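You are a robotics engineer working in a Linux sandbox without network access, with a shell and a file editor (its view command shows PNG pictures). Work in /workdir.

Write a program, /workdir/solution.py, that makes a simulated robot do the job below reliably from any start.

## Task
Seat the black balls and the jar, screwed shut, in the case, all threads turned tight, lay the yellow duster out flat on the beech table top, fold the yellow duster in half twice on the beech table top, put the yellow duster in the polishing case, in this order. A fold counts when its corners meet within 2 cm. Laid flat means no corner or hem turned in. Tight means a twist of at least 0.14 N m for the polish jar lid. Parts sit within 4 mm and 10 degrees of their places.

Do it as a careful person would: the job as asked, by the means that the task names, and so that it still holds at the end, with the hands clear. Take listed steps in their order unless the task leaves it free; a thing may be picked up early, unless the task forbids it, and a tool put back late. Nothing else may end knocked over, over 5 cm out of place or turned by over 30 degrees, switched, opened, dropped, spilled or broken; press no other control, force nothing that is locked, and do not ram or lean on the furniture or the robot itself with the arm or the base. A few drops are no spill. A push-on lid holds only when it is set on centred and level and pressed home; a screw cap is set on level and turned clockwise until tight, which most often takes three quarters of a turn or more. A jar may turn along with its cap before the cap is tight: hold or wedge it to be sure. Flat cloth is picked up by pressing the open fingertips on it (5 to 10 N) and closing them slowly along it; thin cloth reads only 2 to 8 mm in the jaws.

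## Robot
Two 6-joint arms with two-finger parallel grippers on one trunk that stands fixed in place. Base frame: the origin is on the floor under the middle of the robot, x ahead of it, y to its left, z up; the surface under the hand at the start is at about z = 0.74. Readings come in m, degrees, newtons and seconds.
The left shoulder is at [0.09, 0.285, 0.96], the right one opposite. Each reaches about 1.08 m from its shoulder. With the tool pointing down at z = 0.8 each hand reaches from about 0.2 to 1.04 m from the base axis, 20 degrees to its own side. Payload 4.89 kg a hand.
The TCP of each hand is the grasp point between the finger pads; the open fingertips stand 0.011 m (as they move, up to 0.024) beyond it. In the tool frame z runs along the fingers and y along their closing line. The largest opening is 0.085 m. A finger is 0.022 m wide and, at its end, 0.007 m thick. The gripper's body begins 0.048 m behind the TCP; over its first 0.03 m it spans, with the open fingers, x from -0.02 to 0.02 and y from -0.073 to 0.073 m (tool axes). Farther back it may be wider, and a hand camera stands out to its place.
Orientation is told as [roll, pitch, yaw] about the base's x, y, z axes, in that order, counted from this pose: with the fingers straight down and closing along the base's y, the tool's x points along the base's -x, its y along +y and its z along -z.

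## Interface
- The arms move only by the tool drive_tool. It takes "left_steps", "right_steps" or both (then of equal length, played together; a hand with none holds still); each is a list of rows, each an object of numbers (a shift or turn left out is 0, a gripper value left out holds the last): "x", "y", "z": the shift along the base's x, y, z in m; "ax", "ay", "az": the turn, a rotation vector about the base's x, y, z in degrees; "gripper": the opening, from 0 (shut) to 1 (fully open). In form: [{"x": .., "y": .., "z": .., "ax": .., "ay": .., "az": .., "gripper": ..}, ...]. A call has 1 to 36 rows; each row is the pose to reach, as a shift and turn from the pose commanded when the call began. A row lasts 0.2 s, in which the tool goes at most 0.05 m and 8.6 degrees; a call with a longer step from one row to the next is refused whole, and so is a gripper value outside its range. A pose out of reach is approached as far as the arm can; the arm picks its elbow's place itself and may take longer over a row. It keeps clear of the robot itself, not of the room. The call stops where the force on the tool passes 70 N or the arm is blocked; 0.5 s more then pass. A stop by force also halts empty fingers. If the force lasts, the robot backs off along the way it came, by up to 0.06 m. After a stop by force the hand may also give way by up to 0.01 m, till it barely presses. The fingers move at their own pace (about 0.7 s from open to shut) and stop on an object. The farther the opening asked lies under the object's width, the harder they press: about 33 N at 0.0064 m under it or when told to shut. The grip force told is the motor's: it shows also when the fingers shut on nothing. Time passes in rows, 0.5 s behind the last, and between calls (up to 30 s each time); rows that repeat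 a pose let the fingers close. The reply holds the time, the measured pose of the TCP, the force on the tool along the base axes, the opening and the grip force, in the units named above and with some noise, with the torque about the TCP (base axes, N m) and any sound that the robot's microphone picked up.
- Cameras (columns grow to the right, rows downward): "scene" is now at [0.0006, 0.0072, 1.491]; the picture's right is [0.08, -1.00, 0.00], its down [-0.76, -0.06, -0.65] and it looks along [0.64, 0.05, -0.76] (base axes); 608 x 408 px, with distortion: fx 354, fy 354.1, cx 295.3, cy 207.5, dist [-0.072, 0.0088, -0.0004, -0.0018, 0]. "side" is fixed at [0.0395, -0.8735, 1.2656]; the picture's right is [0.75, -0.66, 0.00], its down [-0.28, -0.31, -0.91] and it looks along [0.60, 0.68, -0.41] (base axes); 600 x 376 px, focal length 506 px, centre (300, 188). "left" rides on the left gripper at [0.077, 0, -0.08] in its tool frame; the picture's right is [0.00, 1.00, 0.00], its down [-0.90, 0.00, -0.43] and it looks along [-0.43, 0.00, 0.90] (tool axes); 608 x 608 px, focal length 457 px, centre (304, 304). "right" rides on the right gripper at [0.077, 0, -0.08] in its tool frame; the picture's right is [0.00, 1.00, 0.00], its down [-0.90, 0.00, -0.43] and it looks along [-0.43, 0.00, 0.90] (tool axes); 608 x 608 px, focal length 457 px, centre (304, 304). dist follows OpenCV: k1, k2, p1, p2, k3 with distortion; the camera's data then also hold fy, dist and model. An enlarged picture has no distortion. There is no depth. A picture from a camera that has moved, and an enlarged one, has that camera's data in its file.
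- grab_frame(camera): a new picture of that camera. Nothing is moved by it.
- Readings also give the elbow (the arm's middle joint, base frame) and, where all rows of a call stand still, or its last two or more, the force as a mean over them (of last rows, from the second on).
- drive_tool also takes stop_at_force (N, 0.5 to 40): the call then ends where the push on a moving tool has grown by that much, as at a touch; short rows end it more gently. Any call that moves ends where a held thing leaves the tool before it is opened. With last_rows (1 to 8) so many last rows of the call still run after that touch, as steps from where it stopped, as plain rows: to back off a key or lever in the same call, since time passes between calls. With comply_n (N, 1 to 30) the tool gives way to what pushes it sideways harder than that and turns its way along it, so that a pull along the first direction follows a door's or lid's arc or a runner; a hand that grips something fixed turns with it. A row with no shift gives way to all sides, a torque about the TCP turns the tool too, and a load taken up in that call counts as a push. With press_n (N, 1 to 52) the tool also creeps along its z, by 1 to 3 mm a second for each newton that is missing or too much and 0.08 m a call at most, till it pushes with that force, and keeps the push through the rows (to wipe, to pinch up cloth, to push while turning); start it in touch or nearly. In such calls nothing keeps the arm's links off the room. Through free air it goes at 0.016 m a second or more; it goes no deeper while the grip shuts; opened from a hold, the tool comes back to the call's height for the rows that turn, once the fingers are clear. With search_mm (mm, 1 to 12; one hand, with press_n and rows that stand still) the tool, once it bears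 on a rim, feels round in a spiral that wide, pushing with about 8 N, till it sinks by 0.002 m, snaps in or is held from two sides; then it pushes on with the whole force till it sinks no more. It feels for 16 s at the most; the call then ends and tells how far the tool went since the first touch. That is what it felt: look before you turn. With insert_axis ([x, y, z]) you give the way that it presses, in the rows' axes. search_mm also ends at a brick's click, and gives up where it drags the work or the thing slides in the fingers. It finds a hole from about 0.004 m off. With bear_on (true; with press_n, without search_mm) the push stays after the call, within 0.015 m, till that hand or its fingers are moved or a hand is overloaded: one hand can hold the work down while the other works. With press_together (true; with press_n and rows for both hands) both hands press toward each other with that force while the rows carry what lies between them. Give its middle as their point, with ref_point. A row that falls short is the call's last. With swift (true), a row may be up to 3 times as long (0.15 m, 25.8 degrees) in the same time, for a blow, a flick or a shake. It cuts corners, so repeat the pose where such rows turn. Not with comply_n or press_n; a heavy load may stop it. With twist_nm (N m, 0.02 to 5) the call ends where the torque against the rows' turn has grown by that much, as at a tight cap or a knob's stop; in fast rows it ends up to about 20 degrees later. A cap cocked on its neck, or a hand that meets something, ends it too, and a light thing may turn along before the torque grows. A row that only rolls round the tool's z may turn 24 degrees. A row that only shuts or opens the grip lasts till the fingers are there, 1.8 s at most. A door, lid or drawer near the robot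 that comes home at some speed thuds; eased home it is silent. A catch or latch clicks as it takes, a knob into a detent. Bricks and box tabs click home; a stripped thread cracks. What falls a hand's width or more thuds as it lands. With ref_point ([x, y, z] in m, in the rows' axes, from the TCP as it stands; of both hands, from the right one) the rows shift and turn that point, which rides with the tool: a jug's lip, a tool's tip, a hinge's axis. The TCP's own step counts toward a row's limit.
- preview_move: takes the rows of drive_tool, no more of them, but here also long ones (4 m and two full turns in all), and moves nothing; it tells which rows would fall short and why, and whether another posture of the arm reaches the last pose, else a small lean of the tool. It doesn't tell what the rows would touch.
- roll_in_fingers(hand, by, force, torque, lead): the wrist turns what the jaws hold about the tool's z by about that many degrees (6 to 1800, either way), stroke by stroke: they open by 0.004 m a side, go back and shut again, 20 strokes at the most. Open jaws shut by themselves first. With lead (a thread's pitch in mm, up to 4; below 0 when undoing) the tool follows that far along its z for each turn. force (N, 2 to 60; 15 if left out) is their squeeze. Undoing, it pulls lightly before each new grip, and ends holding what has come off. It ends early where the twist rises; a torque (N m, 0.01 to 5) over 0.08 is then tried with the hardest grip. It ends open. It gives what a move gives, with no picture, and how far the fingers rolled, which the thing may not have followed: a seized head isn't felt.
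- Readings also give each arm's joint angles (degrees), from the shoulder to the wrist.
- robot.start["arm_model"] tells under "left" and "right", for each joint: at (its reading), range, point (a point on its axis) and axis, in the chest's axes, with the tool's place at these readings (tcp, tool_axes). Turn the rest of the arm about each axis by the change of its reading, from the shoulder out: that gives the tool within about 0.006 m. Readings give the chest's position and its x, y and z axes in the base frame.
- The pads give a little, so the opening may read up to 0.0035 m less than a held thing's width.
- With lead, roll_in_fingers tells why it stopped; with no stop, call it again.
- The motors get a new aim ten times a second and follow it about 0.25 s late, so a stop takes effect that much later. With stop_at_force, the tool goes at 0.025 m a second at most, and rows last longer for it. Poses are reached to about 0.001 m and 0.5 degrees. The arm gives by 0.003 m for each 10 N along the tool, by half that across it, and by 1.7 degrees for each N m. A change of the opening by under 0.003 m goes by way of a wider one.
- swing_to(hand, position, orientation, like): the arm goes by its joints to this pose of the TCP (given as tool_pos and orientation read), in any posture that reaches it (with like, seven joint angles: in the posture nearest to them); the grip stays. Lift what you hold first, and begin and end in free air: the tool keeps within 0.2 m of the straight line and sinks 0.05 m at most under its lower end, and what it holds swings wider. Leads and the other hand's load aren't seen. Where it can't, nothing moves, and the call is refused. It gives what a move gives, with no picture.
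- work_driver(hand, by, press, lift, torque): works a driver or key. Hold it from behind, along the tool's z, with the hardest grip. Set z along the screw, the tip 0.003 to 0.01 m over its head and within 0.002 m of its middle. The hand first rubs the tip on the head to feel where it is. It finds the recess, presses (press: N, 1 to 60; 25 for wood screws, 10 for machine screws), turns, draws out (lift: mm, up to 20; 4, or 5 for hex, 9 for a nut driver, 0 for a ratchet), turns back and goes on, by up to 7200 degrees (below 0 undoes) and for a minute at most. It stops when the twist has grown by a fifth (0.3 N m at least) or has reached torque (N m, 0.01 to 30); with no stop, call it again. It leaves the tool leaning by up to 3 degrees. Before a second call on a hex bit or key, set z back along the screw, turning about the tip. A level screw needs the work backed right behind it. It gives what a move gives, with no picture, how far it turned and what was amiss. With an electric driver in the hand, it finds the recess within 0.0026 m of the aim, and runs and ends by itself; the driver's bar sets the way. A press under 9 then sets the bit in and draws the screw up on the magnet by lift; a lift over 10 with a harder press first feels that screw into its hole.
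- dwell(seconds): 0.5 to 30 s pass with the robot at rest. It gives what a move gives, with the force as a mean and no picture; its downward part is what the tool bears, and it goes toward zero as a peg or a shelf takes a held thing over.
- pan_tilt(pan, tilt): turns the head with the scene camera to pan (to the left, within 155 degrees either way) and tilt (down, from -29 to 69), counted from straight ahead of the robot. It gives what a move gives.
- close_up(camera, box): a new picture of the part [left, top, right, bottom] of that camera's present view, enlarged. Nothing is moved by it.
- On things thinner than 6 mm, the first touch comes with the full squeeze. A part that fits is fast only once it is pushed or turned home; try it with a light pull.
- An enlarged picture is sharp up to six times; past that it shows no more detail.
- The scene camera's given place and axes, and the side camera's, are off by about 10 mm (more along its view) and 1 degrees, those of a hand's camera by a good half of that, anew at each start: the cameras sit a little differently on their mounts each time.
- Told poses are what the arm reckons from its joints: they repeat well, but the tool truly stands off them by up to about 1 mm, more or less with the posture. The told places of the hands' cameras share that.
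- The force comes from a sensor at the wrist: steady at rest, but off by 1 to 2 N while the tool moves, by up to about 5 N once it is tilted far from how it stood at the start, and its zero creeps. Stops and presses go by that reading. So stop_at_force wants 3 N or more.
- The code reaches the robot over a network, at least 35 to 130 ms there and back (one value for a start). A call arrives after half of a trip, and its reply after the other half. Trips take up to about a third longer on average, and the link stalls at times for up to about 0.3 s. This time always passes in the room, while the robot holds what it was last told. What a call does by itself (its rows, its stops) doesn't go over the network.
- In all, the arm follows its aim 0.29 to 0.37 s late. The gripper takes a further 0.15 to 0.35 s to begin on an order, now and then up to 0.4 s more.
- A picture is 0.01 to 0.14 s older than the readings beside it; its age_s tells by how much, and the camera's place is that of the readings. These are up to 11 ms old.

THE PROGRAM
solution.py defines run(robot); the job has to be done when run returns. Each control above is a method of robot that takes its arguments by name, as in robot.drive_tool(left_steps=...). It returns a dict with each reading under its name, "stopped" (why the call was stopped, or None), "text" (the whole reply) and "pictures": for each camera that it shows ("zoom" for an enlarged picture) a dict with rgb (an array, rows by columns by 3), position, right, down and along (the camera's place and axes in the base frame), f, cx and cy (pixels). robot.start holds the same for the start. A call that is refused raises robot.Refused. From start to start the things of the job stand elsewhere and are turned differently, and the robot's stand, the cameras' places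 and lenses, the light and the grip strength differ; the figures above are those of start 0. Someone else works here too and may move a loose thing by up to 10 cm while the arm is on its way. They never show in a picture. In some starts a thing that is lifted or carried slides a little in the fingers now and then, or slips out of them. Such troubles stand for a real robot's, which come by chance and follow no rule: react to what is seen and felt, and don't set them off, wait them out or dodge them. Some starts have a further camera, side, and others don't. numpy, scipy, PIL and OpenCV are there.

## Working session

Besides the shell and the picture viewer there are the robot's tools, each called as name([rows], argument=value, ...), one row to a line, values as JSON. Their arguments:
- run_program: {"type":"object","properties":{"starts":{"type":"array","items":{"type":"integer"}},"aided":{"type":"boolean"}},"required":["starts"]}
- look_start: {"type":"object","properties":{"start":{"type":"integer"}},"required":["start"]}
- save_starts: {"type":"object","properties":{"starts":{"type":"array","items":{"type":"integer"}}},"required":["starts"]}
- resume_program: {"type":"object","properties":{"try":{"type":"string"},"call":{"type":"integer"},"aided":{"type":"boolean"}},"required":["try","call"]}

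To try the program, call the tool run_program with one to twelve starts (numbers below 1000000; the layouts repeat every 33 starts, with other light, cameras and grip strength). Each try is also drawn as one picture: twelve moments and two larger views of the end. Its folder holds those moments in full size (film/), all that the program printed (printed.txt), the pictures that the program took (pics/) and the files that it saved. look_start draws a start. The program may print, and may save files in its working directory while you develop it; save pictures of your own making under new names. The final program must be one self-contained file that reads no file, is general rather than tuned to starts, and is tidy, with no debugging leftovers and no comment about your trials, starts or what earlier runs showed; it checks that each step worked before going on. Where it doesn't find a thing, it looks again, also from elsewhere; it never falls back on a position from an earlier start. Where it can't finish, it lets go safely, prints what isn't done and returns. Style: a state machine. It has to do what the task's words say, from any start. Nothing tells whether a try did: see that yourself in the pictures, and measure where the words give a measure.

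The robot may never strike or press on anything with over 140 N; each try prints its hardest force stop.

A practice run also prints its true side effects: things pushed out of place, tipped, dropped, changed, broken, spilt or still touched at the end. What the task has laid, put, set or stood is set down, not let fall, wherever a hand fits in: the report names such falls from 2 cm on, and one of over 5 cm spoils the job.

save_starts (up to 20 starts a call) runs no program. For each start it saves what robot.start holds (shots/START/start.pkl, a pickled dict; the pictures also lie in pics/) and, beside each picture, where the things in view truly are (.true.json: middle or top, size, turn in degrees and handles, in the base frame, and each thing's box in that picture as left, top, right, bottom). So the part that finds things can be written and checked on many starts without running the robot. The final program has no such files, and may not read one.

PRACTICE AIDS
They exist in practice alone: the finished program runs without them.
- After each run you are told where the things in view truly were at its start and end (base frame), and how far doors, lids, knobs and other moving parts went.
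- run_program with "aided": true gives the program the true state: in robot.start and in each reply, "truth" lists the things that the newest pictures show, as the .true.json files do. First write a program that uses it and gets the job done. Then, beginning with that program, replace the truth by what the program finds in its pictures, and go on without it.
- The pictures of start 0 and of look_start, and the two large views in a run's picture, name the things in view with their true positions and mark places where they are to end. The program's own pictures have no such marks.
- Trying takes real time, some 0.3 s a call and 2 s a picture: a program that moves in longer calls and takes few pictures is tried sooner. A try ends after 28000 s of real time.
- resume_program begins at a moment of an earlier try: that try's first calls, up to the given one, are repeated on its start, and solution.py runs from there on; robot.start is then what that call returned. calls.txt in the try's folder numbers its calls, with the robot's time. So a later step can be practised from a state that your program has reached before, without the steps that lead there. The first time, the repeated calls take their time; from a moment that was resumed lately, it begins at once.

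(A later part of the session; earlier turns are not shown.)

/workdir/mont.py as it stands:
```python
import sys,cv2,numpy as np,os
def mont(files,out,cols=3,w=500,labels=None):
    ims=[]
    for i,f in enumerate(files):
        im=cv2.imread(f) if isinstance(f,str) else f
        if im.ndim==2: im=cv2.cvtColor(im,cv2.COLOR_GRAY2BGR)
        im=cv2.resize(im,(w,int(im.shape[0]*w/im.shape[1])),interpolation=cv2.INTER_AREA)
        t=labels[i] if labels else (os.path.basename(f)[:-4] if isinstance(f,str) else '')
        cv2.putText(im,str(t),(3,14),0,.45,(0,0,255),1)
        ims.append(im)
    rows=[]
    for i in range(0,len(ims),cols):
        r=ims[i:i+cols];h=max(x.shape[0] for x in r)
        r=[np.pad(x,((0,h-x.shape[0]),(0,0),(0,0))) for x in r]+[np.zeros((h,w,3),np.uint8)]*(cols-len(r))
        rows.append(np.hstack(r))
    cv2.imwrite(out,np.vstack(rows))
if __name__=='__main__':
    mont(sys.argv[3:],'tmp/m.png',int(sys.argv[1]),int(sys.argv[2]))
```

run_program(starts=[297,299,301,304,307,310,313,316,319,322,325,328], aided=true)

```text
start 297: the program ran to its end; ended at 780 s after 371 calls; force stops 0; side effects: none; picture: runs/069_start297/film.png
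truly, at the start (base frame, m): polish jar middle [0.613, -0.04, 0.763], turned 111.0 degrees; black ball middle [0.483, -0.158, 0.746], turned -74.0 degrees; polish jar lid middle [0.529, -0.025, 0.746], turned -83.0 degrees; yellow duster middle [0.62, 0.368, 0.761], its own corners [[0.603, 0.38, 0.742], [0.622, 0.272, 0.741], [0.582, 0.434, 0.767], [0.62, 0.468, 0.741]], 19% lying open; beech table top top [0.743, 0.08, 0.74], turned 90.0 degrees; polishing case top [0.679, -0.235, 0.745], turned -90.0 degrees; ball rest middle [0.517, -0.318, 0.744], turned 0.0 degrees; polishing case middle [0.713, -0.235, 0.75], turned -90.0 degrees
truly, at the end (base frame, m): polish jar middle [0.806, -0.235, 0.767], turned 89.0 degrees; polish jar lid middle [0.806, -0.235, 0.788], turned 169.0 degrees; yellow duster middle [0.682, -0.235, 0.755], its own corners [[0.598, -0.183, 0.747], [0.604, -0.186, 0.747], [0.601, -0.184, 0.746], [0.606, -0.18, 0.748]], 23% lying open; beech table top top [0.743, 0.08, 0.74], turned 90.0 degrees; polishing case top [0.68, -0.235, 0.745], turned -90.0 degrees; ball rest middle [0.517, -0.318, 0.744], turned 0.0 degrees
truly, parts that move: light switch rocker turns from -7 (shut) to 7 (open) degrees: 7 at the start, 7 to 7 on the way, 7 at the end
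Setback in seating the balls: the ball is no longer where it was seen
Setback in seating the balls: the ball is no longer where it was seen
Setback in laying the duster flat: the fingers have no hold of the duster
The job is done.

start 299: the program ran to its end; ended at 1298 s after 575 calls; force stops 0; side effects: none; picture: runs/069_start299/film.png
truly, at the start (base frame, m): polish jar middle [0.652, 0.035, 0.763], turned -136.0 degrees; black ball middle [0.548, -0.361, 0.746], turned 118.0 degrees; black ball middle [0.534, -0.095, 0.746], turned 177.0 degrees; polish jar lid middle [0.577, -0.165, 0.746], turned -103.0 degrees; yellow duster middle [0.786, 0.46, 0.76], its own corners [[0.779, 0.459, 0.741], [0.811, 0.339, 0.751], [0.754, 0.451, 0.801], [0.797, 0.587, 0.741]], 24% lying open; beech table top top [0.793, 0.13, 0.74], turned 90.0 degrees; polishing case top [0.729, -0.185, 0.745], turned -90.0 degrees; ball rest middle [0.567, -0.268, 0.744], turned 0.0 degrees; polishing case middle [0.763, -0.185, 0.75], turned -90.0 degrees
truly, at the end (base frame, m): polish jar middle [0.856, -0.185, 0.767], turned -152.0 degrees; black ball middle [0.855, -0.116, 0.762], turned 133.0 degrees; black ball middle [0.856, -0.256, 0.762], turned 152.0 degrees; polish jar lid middle [0.856, -0.185, 0.788], turned 170.0 degrees; yellow duster middle [0.724, -0.189, 0.749], its own corners [[0.645, -0.123, 0.746], [0.658, -0.125, 0.752], [0.643, -0.127, 0.749], [0.648, -0.126, 0.747]], 25% lying open; beech table top top [0.793, 0.13, 0.74], turned 90.0 degrees; polishing case top [0.73, -0.185, 0.745], turned -90.0 degrees; ball rest middle [0.567, -0.268, 0.744], turned 0.0 degrees
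truly, parts that move: light switch rocker turns from -7 (shut) to 7 (open) degrees: 7 at the start, 7 to 7 on the way, 7 at the end
Setback in laying the duster flat: the fingers have no hold of the duster
Setback in laying the duster flat: the fingers have no hold of the duster
The job is done.

start 301: the program ran to its end; ended at 1584 s after 700 calls; force stops 0; side effects: none; picture: runs/069_start301/film.png
truly, at the start (base frame, m): polish jar middle [0.599, -0.414, 0.763], turned -132.0 degrees; black ball middle [0.524, -0.088, 0.746], turned 78.0 degrees; black ball middle [0.668, -0.42, 0.746], turned 67.0 degrees; polish jar lid middle [0.566, -0.218, 0.746], turned -69.0 degrees; yellow duster middle [0.774, 0.408, 0.76], its own corners [[0.772, 0.415, 0.741], [0.726, 0.313, 0.741], [0.751, 0.429, 0.785], [0.846, 0.536, 0.741]], 23% lying open; beech table top top [0.793, 0.08, 0.74], turned 90.0 degrees; polishing case top [0.729, -0.235, 0.745], turned -90.0 degrees; polishing case middle [0.763, -0.235, 0.75], turned -90.0 degrees; ball rest middle [0.567, -0.318, 0.744], turned 0.0 degrees
truly, at the end (base frame, m): polish jar middle [0.856, -0.235, 0.767], turned -91.0 degrees; black ball middle [0.856, -0.304, 0.762], turned 66.0 degrees; black ball middle [0.856, -0.164, 0.762], turned 82.0 degrees; polish jar lid middle [0.856, -0.235, 0.788], turned -148.0 degrees; yellow duster middle [0.582, -0.025, 0.744], its own corners [[0.52, 0.052, 0.741], [0.527, 0.055, 0.741], [0.525, 0.054, 0.741], [0.526, 0.054, 0.752]], 27% lying open; beech table top top [0.793, 0.08, 0.74], turned 90.0 degrees; polishing case top [0.73, -0.235, 0.745], turned -90.0 degrees
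truly, parts that move: light switch rocker turns from -7 (shut) to 7 (open) degrees: 7 at the start, 7 to 7 on the way, 7 at the end
Setback in laying the duster flat: the fingers have no hold of the duster
Setback in laying the duster flat: the fingers have no hold of the duster
Setback in laying the duster flat: the fingers have no hold of the duster
CUT

start 304: the program ran to its end; ended at 806 s after 372 calls; force stops 0; side effects: none; picture: runs/069_start304/film.png
truly, at the start (base frame, m): polish jar middle [0.464, -0.13, 0.762], turned 63.0 degrees; black ball middle [0.507, -0.438, 0.746], turned -16.0 degrees; black ball middle [0.533, -0.221, 0.746], turned 129.0 degrees; polish jar lid middle [0.666, -0.063, 0.746], turned 150.0 degrees; yellow duster middle [0.69, 0.392, 0.757], its own corners [[0.688, 0.4, 0.741], [0.64, 0.299, 0.742], [0.712, 0.32, 0.741], [0.771, 0.489, 0.741]], 28% lying open; beech table top top [0.743, 0.03, 0.74], turned 90.0 degrees; polishing case top [0.679, -0.285, 0.745], turned -90.0 degrees; ball rest middle [0.517, -0.368, 0.744], turned 0.0 degrees; polishing case middle [0.713, -0.285, 0.75], turned -90.0 degrees; light switch rocker middle [1.034, 0.5, 1.143], turned to 7.0 degrees (shut -7.0, open 7.0)
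truly, at the end (base frame, m): polish jar middle [0.806, -0.285, 0.767], turned 29.0 degrees; black ball middle [0.806, -0.355, 0.762], turned 74.0 degrees; polish jar lid middle [0.806, -0.285, 0.788], turned 58.0 degrees; yellow duster middle [0.686, -0.279, 0.75], its own corners [[0.609, -0.212, 0.746], [0.607, -0.218, 0.748], [0.603, -0.223, 0.748], [0.61, -0.226, 0.75]], 25% lying open; beech table top top [0.743, 0.03, 0.74], turned 90.0 degrees; polishing case top [0.68, -0.285, 0.745], turned -90.0 degrees; ball rest middle [0.517, -0.368, 0.744], turned 0.0 degrees
truly, parts that move: light switch rocker turns from -7 (shut) to 7 (open) degrees: 7 at the start, 7 to 7 on the way, 7 at the end
The job is done.

start 307: the program ran to its end; ended at 1224 s after 538 calls; force stops 0; side effects: none; picture: runs/069_start307/film.png
truly, at the start (base frame, m): polish jar middle [0.475, -0.491, 0.763], turned -69.0 degrees; black ball middle [0.233, -0.771, 0.746], turned -24.0 degrees; black ball middle [0.163, -0.675, 0.746], turned -87.0 degrees; polish jar lid middle [0.335, -0.531, 0.746], turned -160.0 degrees; yellow duster middle [0.912, -0.26, 0.757], its own corners [[0.917, -0.239, 0.741], [0.84, -0.313, 0.741], [0.987, -0.338, 0.741], [0.978, -0.172, 0.741]], 29% lying open; beech table top top [0.688, -0.504, 0.74], turned 45.0 degrees; polishing case top [0.42, -0.682, 0.745], turned -135.0 degrees; ball rest middle [0.247, -0.626, 0.744], turned -45.0 degrees
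truly, at the end (base frame, m): polish jar middle [0.511, -0.772, 0.767], turned -77.0 degrees; black ball middle [0.56, -0.723, 0.762], turned 22.0 degrees; black ball middle [0.461, -0.821, 0.762], turned -44.0 degrees; polish jar lid middle [0.511, -0.772, 0.788], turned 114.0 degrees; yellow duster middle [0.413, -0.683, 0.755], its own corners [[0.409, -0.586, 0.75], [0.419, -0.594, 0.756], [0.422, -0.583, 0.746], [0.426, -0.59, 0.747]], 21% lying open; beech table top top [0.688, -0.504, 0.74], turned 45.0 degrees; polishing case top [0.422, -0.683, 0.745], turned -135.0 degrees; polishing case middle [0.446, -0.707, 0.75], turned -135.0 degrees; ball rest middle [0.247, -0.626, 0.744], turned -45.0 degrees
truly, parts that move: light switch rocker turns from -7 (shut) to 7 (open) degrees: 7 at the start, 7 to 7 on the way, 7 at the end
REDO
Setback in laying the duster flat: the fingers have no hold of the duster
The job is done.

start 310: the program ran to its end; ended at 1452 s after 1086 calls; force stops 0; side effects: none; picture: runs/069_start310/film.png
truly, at the start (base frame, m): polish jar middle [0.72, -0.207, 0.763], turned 113.0 degrees; black ball middle [0.64, -0.527, 0.751], turned 14.0 degrees; black ball middle [0.79, -0.267, 0.746], turned -19.0 degrees; polish jar lid middle [0.77, -0.66, 0.746], turned -78.0 degrees; yellow duster middle [0.79, 0.256, 0.757], its own corners [[0.81, 0.269, 0.741], [0.827, 0.171, 0.741], [0.787, 0.3, 0.779], [0.759, 0.404, 0.744]], 24% lying open; beech table top top [0.893, -0.12, 0.74], turned 90.0 degrees; polishing case top [0.829, -0.435, 0.745], turned -90.0 degrees; ball rest middle [0.642, -0.547, 0.744], turned 4.0 degrees; polishing case middle [0.863, -0.435, 0.75], turned -90.0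 degrees
truly, at the end (base frame, m): polish jar middle [0.956, -0.435, 0.767], turned 88.0 degrees; black ball middle [0.955, -0.364, 0.762], turned 45.0 degrees; black ball middle [0.955, -0.505, 0.762], turned -22.0 degrees; polish jar lid middle [0.956, -0.435, 0.788], turned -140.0 degrees; yellow duster middle [0.821, -0.441, 0.751], its own corners [[0.741, -0.378, 0.746], [0.75, -0.38, 0.749], [0.74, -0.381, 0.749], [0.743, -0.38, 0.747]], 24% lying open; beech table top top [0.893, -0.12, 0.74], turned 90.0 degrees; polishing case top [0.83, -0.435, 0.745], turned -90.0 degrees; polishing case middle [0.864, -0.435, 0.75], turned -90.0 degrees
truly, parts that move: light switch rocker turns from -7 (shut) to 7 (open) degrees: 7 at the start, 7 to 7 on the way, 7 at the end
e duster flat: no tip of the duster is in reach
Setback in laying the duster flat: no tip of the duster is in reach
Setback in laying the duster flat: no tip of the duster is in reach
Setback in laying the duster flat: no tip of the duster is in reach
Setback in laying the duster flat: no tip of the duster is in reach
Setback in laying the duster flat: no tip of the duster is in reach
Setback in laying the duster flat: no tip of the duster is in reach
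Setback in laying the duster flat: no tip of the duster is in reach
Setback in laying the duster flat: no tip of the duster is in reach
Setback in laying the duster flat: no tip of the duster is in reach
Setback in laying the duster flat: no tip of the duster is in reach
Setback in laying the duster flat: no tip of the duster is in reach
Setback in laying the duster flat: no tip of the duster is in reach
Setback in laying the duster flat: no tip of the duster is in reach
Setback in laying the duster flat: no tip of the duster is in reach
Setback in laying the duster flat: no tip of the duster is in reach
Setback in laying the duster flat: no tip of the duster is in reach
Setback in laying the duster flat: no tip of the duster is in reach
Setback in laying the duster flat: no tip of the duster is in reach
Setback in laying the duster flat: no tip of the duster is in reach
Setback in laying the duster flat: no tip of the duster is in reach
Setback in laying the duster flat: no tip of the duster is in reach
Setback in laying the duster flat: no tip of the duster is in reach
Setback in laying the duster flat: no tip of the duster is in reach
Setback in laying the duster flat: no tip of the duster is in reach
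Setback in laying the duster flat: no tip of the duster is in reach
Setback in laying the duster flat: no tip of the duster is in reach
Setback in laying the duster flat: no tip of the duster is in reach
Setback in laying the duster flat: no tip of the duster is in reach
Setback in laying the duster flat: no tip of the duster is in reach
Setback in laying the duster flat: no tip of the duster is in reach
Setback in laying the duster flat: no tip of the duster is in reach
Setback in laying the duster flat: no tip of the duster is in reach
Setback in laying the duster flat: no tip of the duster is in reach
Setback in laying the duster flat: no tip of the duster is in reach
Setback in laying the duster flat: no tip of the duster is in reach
Setback in laying the duster flat: no tip of the duster is in reach
CUT

start 313: the program ran to its end; ended at 1470 s after 644 calls; force stops 0; side effects: none; picture: runs/069_start313/film.png
truly, at the start (base frame, m): polish jar middle [0.594, -0.186, 0.763], turned 154.0 degrees; black ball middle [0.734, -0.556, 0.746], turned 55.0 degrees; black ball middle [0.482, -0.317, 0.746], turned -28.0 degrees; polish jar lid middle [0.513, -0.612, 0.746], turned 136.0 degrees; yellow duster middle [0.67, 0.233, 0.757], its own corners [[0.694, 0.211, 0.741], [0.669, 0.116, 0.752], [0.613, 0.268, 0.743], [0.712, 0.352, 0.742]], 24% lying open; beech table top top [0.743, -0.07, 0.74], turned 90.0 degrees; polishing case top [0.679, -0.385, 0.745], turned -90.0 degrees; polishing case middle [0.713, -0.385, 0.75], turned -90.0 degrees; ball rest middle [0.517, -0.468, 0.744], turned 0.0 degrees; light switch rocker middle [1.034, 0.4, 1.143], turned to 7.0 degrees (shut -7.0, open 7.0)
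truly, at the end (base frame, m): polish jar middle [0.806, -0.385, 0.767], turned 150.0 degrees; black ball middle [0.806, -0.314, 0.762], turned 67.0 degrees; black ball middle [0.806, -0.455, 0.762], turned -28.0 degrees; polish jar lid middle [0.806, -0.385, 0.788], turned 97.0 degrees; yellow duster middle [0.631, 0.323, 0.745], its own corners [[0.567, 0.25, 0.749], [0.567, 0.255, 0.741], [0.571, 0.246, 0.75], [0.569, 0.25, 0.749]], 24% lying open; beech table top top [0.743, -0.07, 0.74], turned 90.0 degrees; polishing case top [0.68, -0.385, 0.745], turned -90.0 degrees; ball rest middle [0.517, -0.468, 0.744], turned 0.0 degrees; light switch rocker middle [1.034, 0.4, 1.143], turned to 7.0 degrees (shut -7.0, open 7.0); polishing case middle [0.714, -0.385, 0.75], turned -90.0 degrees
truly, parts that move: light switch rocker turns from -7 (shut) to 7 (open) degrees: 7 at the start, 7 to 7 on the way, 7 at the end
CUT

start 316: the program ran to its end; ended at 1142 s after 508 calls; force stops 0; side effects: none; picture: runs/069_start316/film.png
truly, at the start (base frame, m): polish jar middle [0.557, -0.103, 0.763], turned 0.0 degrees; black ball middle [0.532, -0.26, 0.746], turned 7.0 degrees; black ball middle [0.478, -0.421, 0.746], turned 87.0 degrees; polish jar lid middle [0.559, -0.474, 0.746], turned -26.0 degrees; yellow duster middle [0.682, 0.378, 0.756], its own corners [[0.704, 0.382, 0.741], [0.728, 0.291, 0.741], [0.626, 0.34, 0.747], [0.683, 0.527, 0.741]], 24% lying open; beech table top top [0.743, 0.03, 0.74], turned 90.0 degrees; polishing case top [0.679, -0.285, 0.745], turned -90.0 degrees; ball rest middle [0.517, -0.368, 0.744], turned 0.0 degrees; polishing case middle [0.713, -0.285, 0.75], turned -90.0 degrees
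truly, at the end (base frame, m): polish jar middle [0.806, -0.284, 0.767], turned -31.0 degrees; polish jar lid middle [0.806, -0.284, 0.788], turned -90.0 degrees; yellow duster middle [0.679, -0.286, 0.754], its own corners [[0.597, -0.233, 0.747], [0.6, -0.234, 0.747], [0.592, -0.243, 0.746], [0.596, -0.24, 0.746]], 23% lying open; beech table top top [0.743, 0.03, 0.74], turned 90.0 degrees; polishing case top [0.68, -0.284, 0.745], turned -90.0 degrees; ball rest middle [0.517, -0.368, 0.744], turned 0.0 degrees; polishing case middle [0.714, -0.284, 0.75], turned -90.0 degrees
truly, parts that move: light switch rocker turns from -7 (shut) to 7 (open) degrees: 7 at the start, 7 to 7 on the way, 7 at the end
REDO
The job is done.

start 319: the program ran to its end; ended at 1460 s after 660 calls; force stops 0; side effects: none; picture: runs/069_start319/film.png
truly, at the start (base frame, m): polish jar middle [0.545, 0.034, 0.763], turned 63.0 degrees; black ball middle [0.551, -0.096, 0.746], turned 131.0 degrees; black ball middle [0.577, -0.43, 0.746], turned 176.0 degrees; polish jar lid middle [0.642, -0.042, 0.746], turned -125.0 degrees; yellow duster middle [0.745, 0.397, 0.762], its own corners [[0.74, 0.398, 0.741], [0.778, 0.299, 0.742], [0.693, 0.392, 0.746], [0.718, 0.502, 0.741]], 22% lying open; beech table top top [0.793, 0.08, 0.74], turned 90.0 degrees; polishing case top [0.729, -0.235, 0.745], turned -90.0 degrees; ball rest middle [0.567, -0.318, 0.744], turned 0.0 degrees; polishing case middle [0.763, -0.235, 0.75], turned -90.0 degrees
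truly, at the end (base frame, m): polish jar middle [0.856, -0.235, 0.767], turned 28.0 degrees; black ball middle [0.856, -0.305, 0.762], turned 114.0 degrees; black ball middle [0.856, -0.165, 0.762], turned -164.0 degrees; polish jar lid middle [0.856, -0.235, 0.788], turned 141.0 degrees; yellow duster middle [0.67, 0.177, 0.742], its own corners [[0.809, 0.322, 0.741], [0.813, 0.03, 0.742], [0.522, 0.037, 0.748], [0.529, 0.31, 0.751]], 93% lying open; beech table top top [0.793, 0.08, 0.74], turned 90.0 degrees; polishing case top [0.73, -0.235, 0.745], turned -90.0 degrees; ball rest middle [0.567, -0.318, 0.744], turned 0.0 degrees
truly, parts that move: light switch rocker turns from -7 (shut) to 7 (open) degrees: 7 at the start, 7 to 7 on the way, 7 at the end
Setback in seating the jar: the jar slid in the fingers
Setback in laying the duster flat: the fingers have no hold of the duster
Setback in laying the duster flat: the fingers have no hold of the duster
Setback in laying the duster flat: the fingers have no hold of the duster
Setback in laying the duster flat: the fingers have no hold of the duster
Setback in laying the duster flat: the fingers have no hold of the duster
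CUT

start 322: the program ran to its end; ended at 1030 s after 459 calls; force stops 0; side effects: none; picture: runs/069_start322/film.png
truly, at the start (base frame, m): polish jar middle [0.661, -0.321, 0.763], turned -50.0 degrees; black ball middle [0.784, -0.584, 0.746], turned 24.0 degrees; black ball middle [0.627, -0.415, 0.746], turned 43.0 degrees; polish jar lid middle [0.724, -0.525, 0.746], turned -69.0 degrees; yellow duster middle [0.857, 0.317, 0.758], its own corners [[0.868, 0.316, 0.74], [0.822, 0.235, 0.741], [0.933, 0.322, 0.776], [0.931, 0.443, 0.741]], 27% lying open; beech table top top [0.893, -0.02, 0.74], turned 90.0 degrees; polishing case top [0.829, -0.335, 0.745], turned -90.0 degrees; ball rest middle [0.667, -0.418, 0.744], turned 0.0 degrees; polishing case middle [0.863, -0.335, 0.75], turned -90.0 degrees
truly, at the end (base frame, m): polish jar middle [0.956, -0.334, 0.767], turned -31.0 degrees; black ball middle [0.956, -0.265, 0.762], turned 100.0 degrees; black ball middle [0.956, -0.404, 0.762], turned 38.0 degrees; polish jar lid middle [0.956, -0.334, 0.788], turned -138.0 degrees; yellow duster middle [0.83, -0.33, 0.754], its own corners [[0.751, -0.274, 0.753], [0.75, -0.282, 0.75], [0.747, -0.277, 0.746], [0.749, -0.279, 0.746]], 23% lying open; beech table top top [0.893, -0.02, 0.74], turned 90.0 degrees; polishing case top [0.83, -0.334, 0.745], turned -90.0 degrees; ball rest middle [0.667, -0.418, 0.744], turned 0.0 degrees
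truly, parts that move: light switch rocker turns from -7 (shut) to 7 (open) degrees: 7 at the start, 7 to 7 on the way, 7 at the end
The job is done.

start 325: the program ran to its end; ended at 1201 s after 539 calls; force stops 0; side effects: none; picture: runs/069_start325/film.png
truly, at the start (base frame, m): polish jar middle [0.609, -0.231, 0.763], turned -143.0 degrees; black ball middle [0.573, -0.294, 0.746], turned -9.0 degrees; black ball middle [0.645, -0.29, 0.746], turned -27.0 degrees; polish jar lid middle [0.715, -0.499, 0.746], turned -127.0 degrees; yellow duster middle [0.823, 0.329, 0.759], its own corners [[0.824, 0.334, 0.741], [0.801, 0.231, 0.741], [0.826, 0.288, 0.773], [0.865, 0.461, 0.741]], 23% lying open; beech table top top [0.843, 0.03, 0.74], turned 90.0 degrees; polishing case top [0.779, -0.285, 0.745], turned -90.0 degrees; ball rest middle [0.617, -0.368, 0.744], turned 0.0 degrees; polishing case middle [0.813, -0.285, 0.75], turned -90.0 degrees
truly, at the end (base frame, m): polish jar middle [0.906, -0.285, 0.767], turned -152.0 degrees; black ball middle [0.905, -0.355, 0.762], turned -9.0 degrees; black ball middle [0.906, -0.214, 0.762], turned -24.0 degrees; polish jar lid middle [0.906, -0.285, 0.788], turned 166.0 degrees; yellow duster middle [0.78, -0.286, 0.753], its own corners [[0.697, -0.228, 0.75], [0.707, -0.222, 0.747], [0.701, -0.222, 0.746], [0.711, -0.227, 0.751]], 23% lying open; beech table top top [0.843, 0.03, 0.74], turned 90.0 degrees; polishing case top [0.78, -0.285, 0.745], turned -90.0 degrees; ball rest middle [0.617, -0.368, 0.744], turned 0.0 degrees
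truly, parts that move: light switch rocker turns from -7 (shut) to 7 (open) degrees: 7 at the start, 7 to 7 on the way, 7 at the end
Setback in laying the duster flat: the fingers have no hold of the duster
The job is done.

start 328: the program ran to its end; ended at 925 s after 440 calls; force stops 0; side effects: none; picture: runs/069_start328/film.png
truly, at the start (base frame, m): polish jar middle [0.706, -0.131, 0.763], turned 15.0 degrees; black ball middle [0.685, -0.198, 0.746], turned -125.0 degrees; black ball middle [0.759, 0.073, 0.746], turned -46.0 degrees; polish jar lid middle [0.823, -0.358, 0.746], turned 70.0 degrees; yellow duster middle [0.896, 0.485, 0.76], its own corners [[0.929, 0.459, 0.741], [0.864, 0.374, 0.759], [0.867, 0.515, 0.79], [0.945, 0.629, 0.741]], 26% lying open; beech table top top [0.943, 0.13, 0.74], turned 90.0 degrees; polishing case top [0.879, -0.185, 0.745], turned -90.0 degrees; ball rest middle [0.717, -0.268, 0.744], turned 0.0 degrees
truly, at the end (base frame, m): polish jar middle [1.024, -0.189, 0.767], turned 28.0 degrees; black ball middle [1.024, -0.119, 0.762], turned -105.0 degrees; black ball middle [1.024, -0.259, 0.762], turned -83.0 degrees; polish jar lid middle [1.024, -0.189, 0.788], turned 6.0 degrees; yellow duster middle [0.893, -0.188, 0.753], its own corners [[0.811, -0.137, 0.748], [0.808, -0.139, 0.747], [0.807, -0.137, 0.746], [0.809, -0.146, 0.746]], 24% lying open; beech table top top [0.943, 0.13, 0.74], turned 90.0 degrees; polishing case top [0.898, -0.188, 0.745], turned -90.0 degrees; ball rest middle [0.717, -0.268, 0.744], turned 0.0 degrees
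truly, parts that move: light switch rocker turns from -7 (shut) to 7 (open) degrees: 7 at the start, 7 to 7 on the way, 7 at the end
Setback in seating the balls: the ball is not held as it should be
Setback in seating the balls: the ball is not held as it should be
Setback in seating the balls: stopped in row 9 (right hand): the held thing left the tool; the commanded pose is now the measured one
Setback in seating the jar: stopped in row 9 (right hand): the held thing left the tool; the commanded pose is now the measured one
The job is done.
```

```bash
cd /workdir && ls src && wc -l src/*.py && cat an.py | head -120
```

```text
a_core.py
b_view.py
c_find.py
d_parts.py
dbg.py
e_duster.py
f_bench.py
g_parts.py
h_fingers.py
i_folder.py
j_job.py
   353 src/a_core.py
   133 src/b_view.py
    62 src/c_find.py
   153 src/d_parts.py
    63 src/dbg.py
   147 src/e_duster.py
   102 src/f_bench.py
   296 src/g_parts.py
   229 src/h_fingers.py
   372 src/i_folder.py
   157 src/j_job.py
  2067 total
import sys,pickle,glob,json,os
sys.path.insert(0,'/workdir')
from lib import *
from mont import mont
def load(d):
    P=pickle.load(open(d+'/pics.pkl','rb'))
    for p in P: p['dir']=d
    return P
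def view(p):
    q=dict(p['pic']);q['rgb']=cv2.imdecode(q['rgb'],1)
    return View(q) if p['pose'] is None else View.of_hand(q,p['pose'],p['mount'])
def dirs(n): return sorted(glob.glob(f'/workdir/runs/{int(n):03d}_*'),key=lambda d:int(''.join(c for c in d.split('start')[1].split('_')[0] if c.isdigit())))
def true(p,name,key='centre'): return [t for t in (p['truth'] or []) if t['name']==name and key in t]
def top(p,half=0.22,mark=True):
    v=view(p);c=v.ground([304,226]);s=find_duster(v,c)
    if s: c=s.centre
    pl=Plan(v,c,half,0.001,0.002);im=pl.rgb[...,::-1].copy()
    if mark:
        for t in true(p,'yellow duster'):
            for k in t['own_corners']: cv2.circle(im,tuple(map(int,pl.to_cells(v.ground(v.project(np.array(k)),0.002)))),3,(255,0,0),-1)
        for k in p.get('picks',[]): cv2.circle(im,tuple(map(int,pl.to_cells(k))),9,(0,0,255),2)
    return np.ascontiguousarray(im.transpose(1,0,2)[::-1,::-1])
def states(n,cols=6,w=160,sel=None):
    ims=[];lab=[]
    for d in dirs(n):
        s=d.split('start')[1]
        if sel and s not in sel: continue
        P=[p for p in load(d) if p['tag']=='duster']
        r=[top(p) for p in P];l=[f"{s} #{p['n']}" for p in P]
        k=-len(r)%cols;ims+=r+[np.zeros((10,10,3),'u1')]*k;lab+=l+['']*k
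    return ims,lab
def num(d): return d.split('start')[1]
def gaps(K):
    D=cdist(K,K)*1000; return round(min(max(D[0,1],D[2,3]),max(D[0,3],D[1,2]))),round(D.max())
def steps(n,keep=lambda s:True,cols=12,w=150,half=0.2,sel=None):
    ims=[];lab=[]
    for d in dirs(n):
        if not os.path.exists(d+'/pics.pkl') or sel and int(num(d)) not in sel: continue
        P=[p for p in load(d) if 'step' in p and keep(p['step'])]
        r=[top(p,half) for p in P];l=[]
        for p in P:
            t=true(p,'yellow duster'); l.append(f"{num(d)} {p['step']} "+(f"{t[0]['lies_open']} "+('' if p['step'][0]=='s' else str(gaps(t[0]['own_corners'])[t[0]['lies_open']<.38])) if t else ''))
        k=-len(r)%cols;ims+=r+[np.zeros((10,10,3),'u1')]*k;lab+=l+['']*k
    mont(ims,'tmp/m.png',cols,w,lab)
def seq(n,keep=lambda s:True,cols=17,w=115,half=0.19,sel=None):
    ims=[];lab=[]
    for d in dirs(n):
        if not os.path.exists(d+'/pics.pkl') or sel and int(num(d)) not in sel: continue
        P=[p for p in load(d) if p['tag']=='duster' and keep(p)]
        r=[top(p,half) for p in P];l=[]
        for i,p in enumerate(P):
            op=p.get('op','')
            l.append((num(d)+' ' if i==0 else '')+(p.get('variant','pair')+'f'*bool(p.get('flips'))+'s'*('stretch' in p) if op=='pair' else op)+'!'*('setback' in p)+'L'*(min(p.get('widths2',[1]))<.0007))
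        k=-len(r)%cols;ims+=r+[np.zeros((10,10,3),'u1')]*k;lab+=l+['']*k
    mont(ims,'tmp/m.png',cols,w,lab)
def K_(p): t=true(p,'yellow duster'); return np.array(t[0]['own_corners']) if t else np.zeros((4,3))
def shape_(p): v=view(p); return find_duster(v,v.ground([304,226]))
def seq(n,keep=lambda s:True,cols=17,w=115,half=0.19,sel=None,pad=True):
    ims=[];lab=[]
    for d in dirs(n):
        if not os.path.exists(d+'/pics.pkl') or sel and int(num(d)) not in sel: continue
        P=[p for p in load(d) if p['tag']=='duster' and keep(p)]
        r=[top(p,half) for p in P];l=[(num(d)+' ' if i==0 else '')+p.get('op','')+'!'*('setback' in p) for i,p in enumerate(P)]
        k=-len(r)%cols*pad;ims+=r+[np.zeros((10,10,3),'u1')]*k;lab+=l+['']*k
    mont(ims,'tmp/m.png',cols,w,lab)
def q_(p):
    K=K_(p); return round(1000*np.linalg.norm(K-np.roll(K,1,0),axis=1).min()) if p['folds']==0 else gaps(K)[p['folds']-1]
def report(n):
    for d in dirs(n):
        if not os.path.exists(d+'/pics.pkl'): print(num(d),'none'); continue
        P=[p for p in load(d) if p['tag']=='duster']
        print(num(d),' '.join('%s %s%s'%(q_(p) if p['truth'] else '',p.get('op','-'),'!'*('setback' in p)) for p in P))
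        T=Counter(l.strip().replace('Setback in ','')[:95] for l in open(d+'/printed.txt')); print('    ',' | '.join(f'{v}x {k}' for k,v in T.items()))
def cstate(p):
    if 'cs' not in p:
        s=shape_(p); K=K_(p); p['cs']=None
        if s and s.cover>.86 and K.any():
            C=s.corners(); j=cdist(K[:,:2],C).argmin(1)
            if len(set(j))==4: p['cs']=[(round(1000*distance(k[:2],C[i])),round(1000*(k[2]-.741)),round(-1000*depth_in(s.outline,C[i])),C[i]) for k,i in zip(K,j)]
    return p['cs']
def trans(ns):
    import collections
    R=collections.defaultdict(list)
    for n in ns:
      for d in dirs(n):
        if not os.path.exists(d+'/pics.pkl'): continue
        P=[p for p in load(d) if p['tag']=='duster']
        for a,b in zip(P,P[1:]):
            op=a.get('op')
            if op is None or 'setback' in a or not cstate(b): continue
            op=a.get('variant',op)+'f'*bool(a.get('flips')) if op!='smooth' else op
            for i in range(4):
                held=cdist([K_(a)[i,:2]],a['picks']).min()<.06
                if op=='smooth' and not held: continue
                R[op,bool(held)].append((cstate(a)[i][:2] if cstate(a) else None,cstate(b)[i][:2]))
    return R
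```

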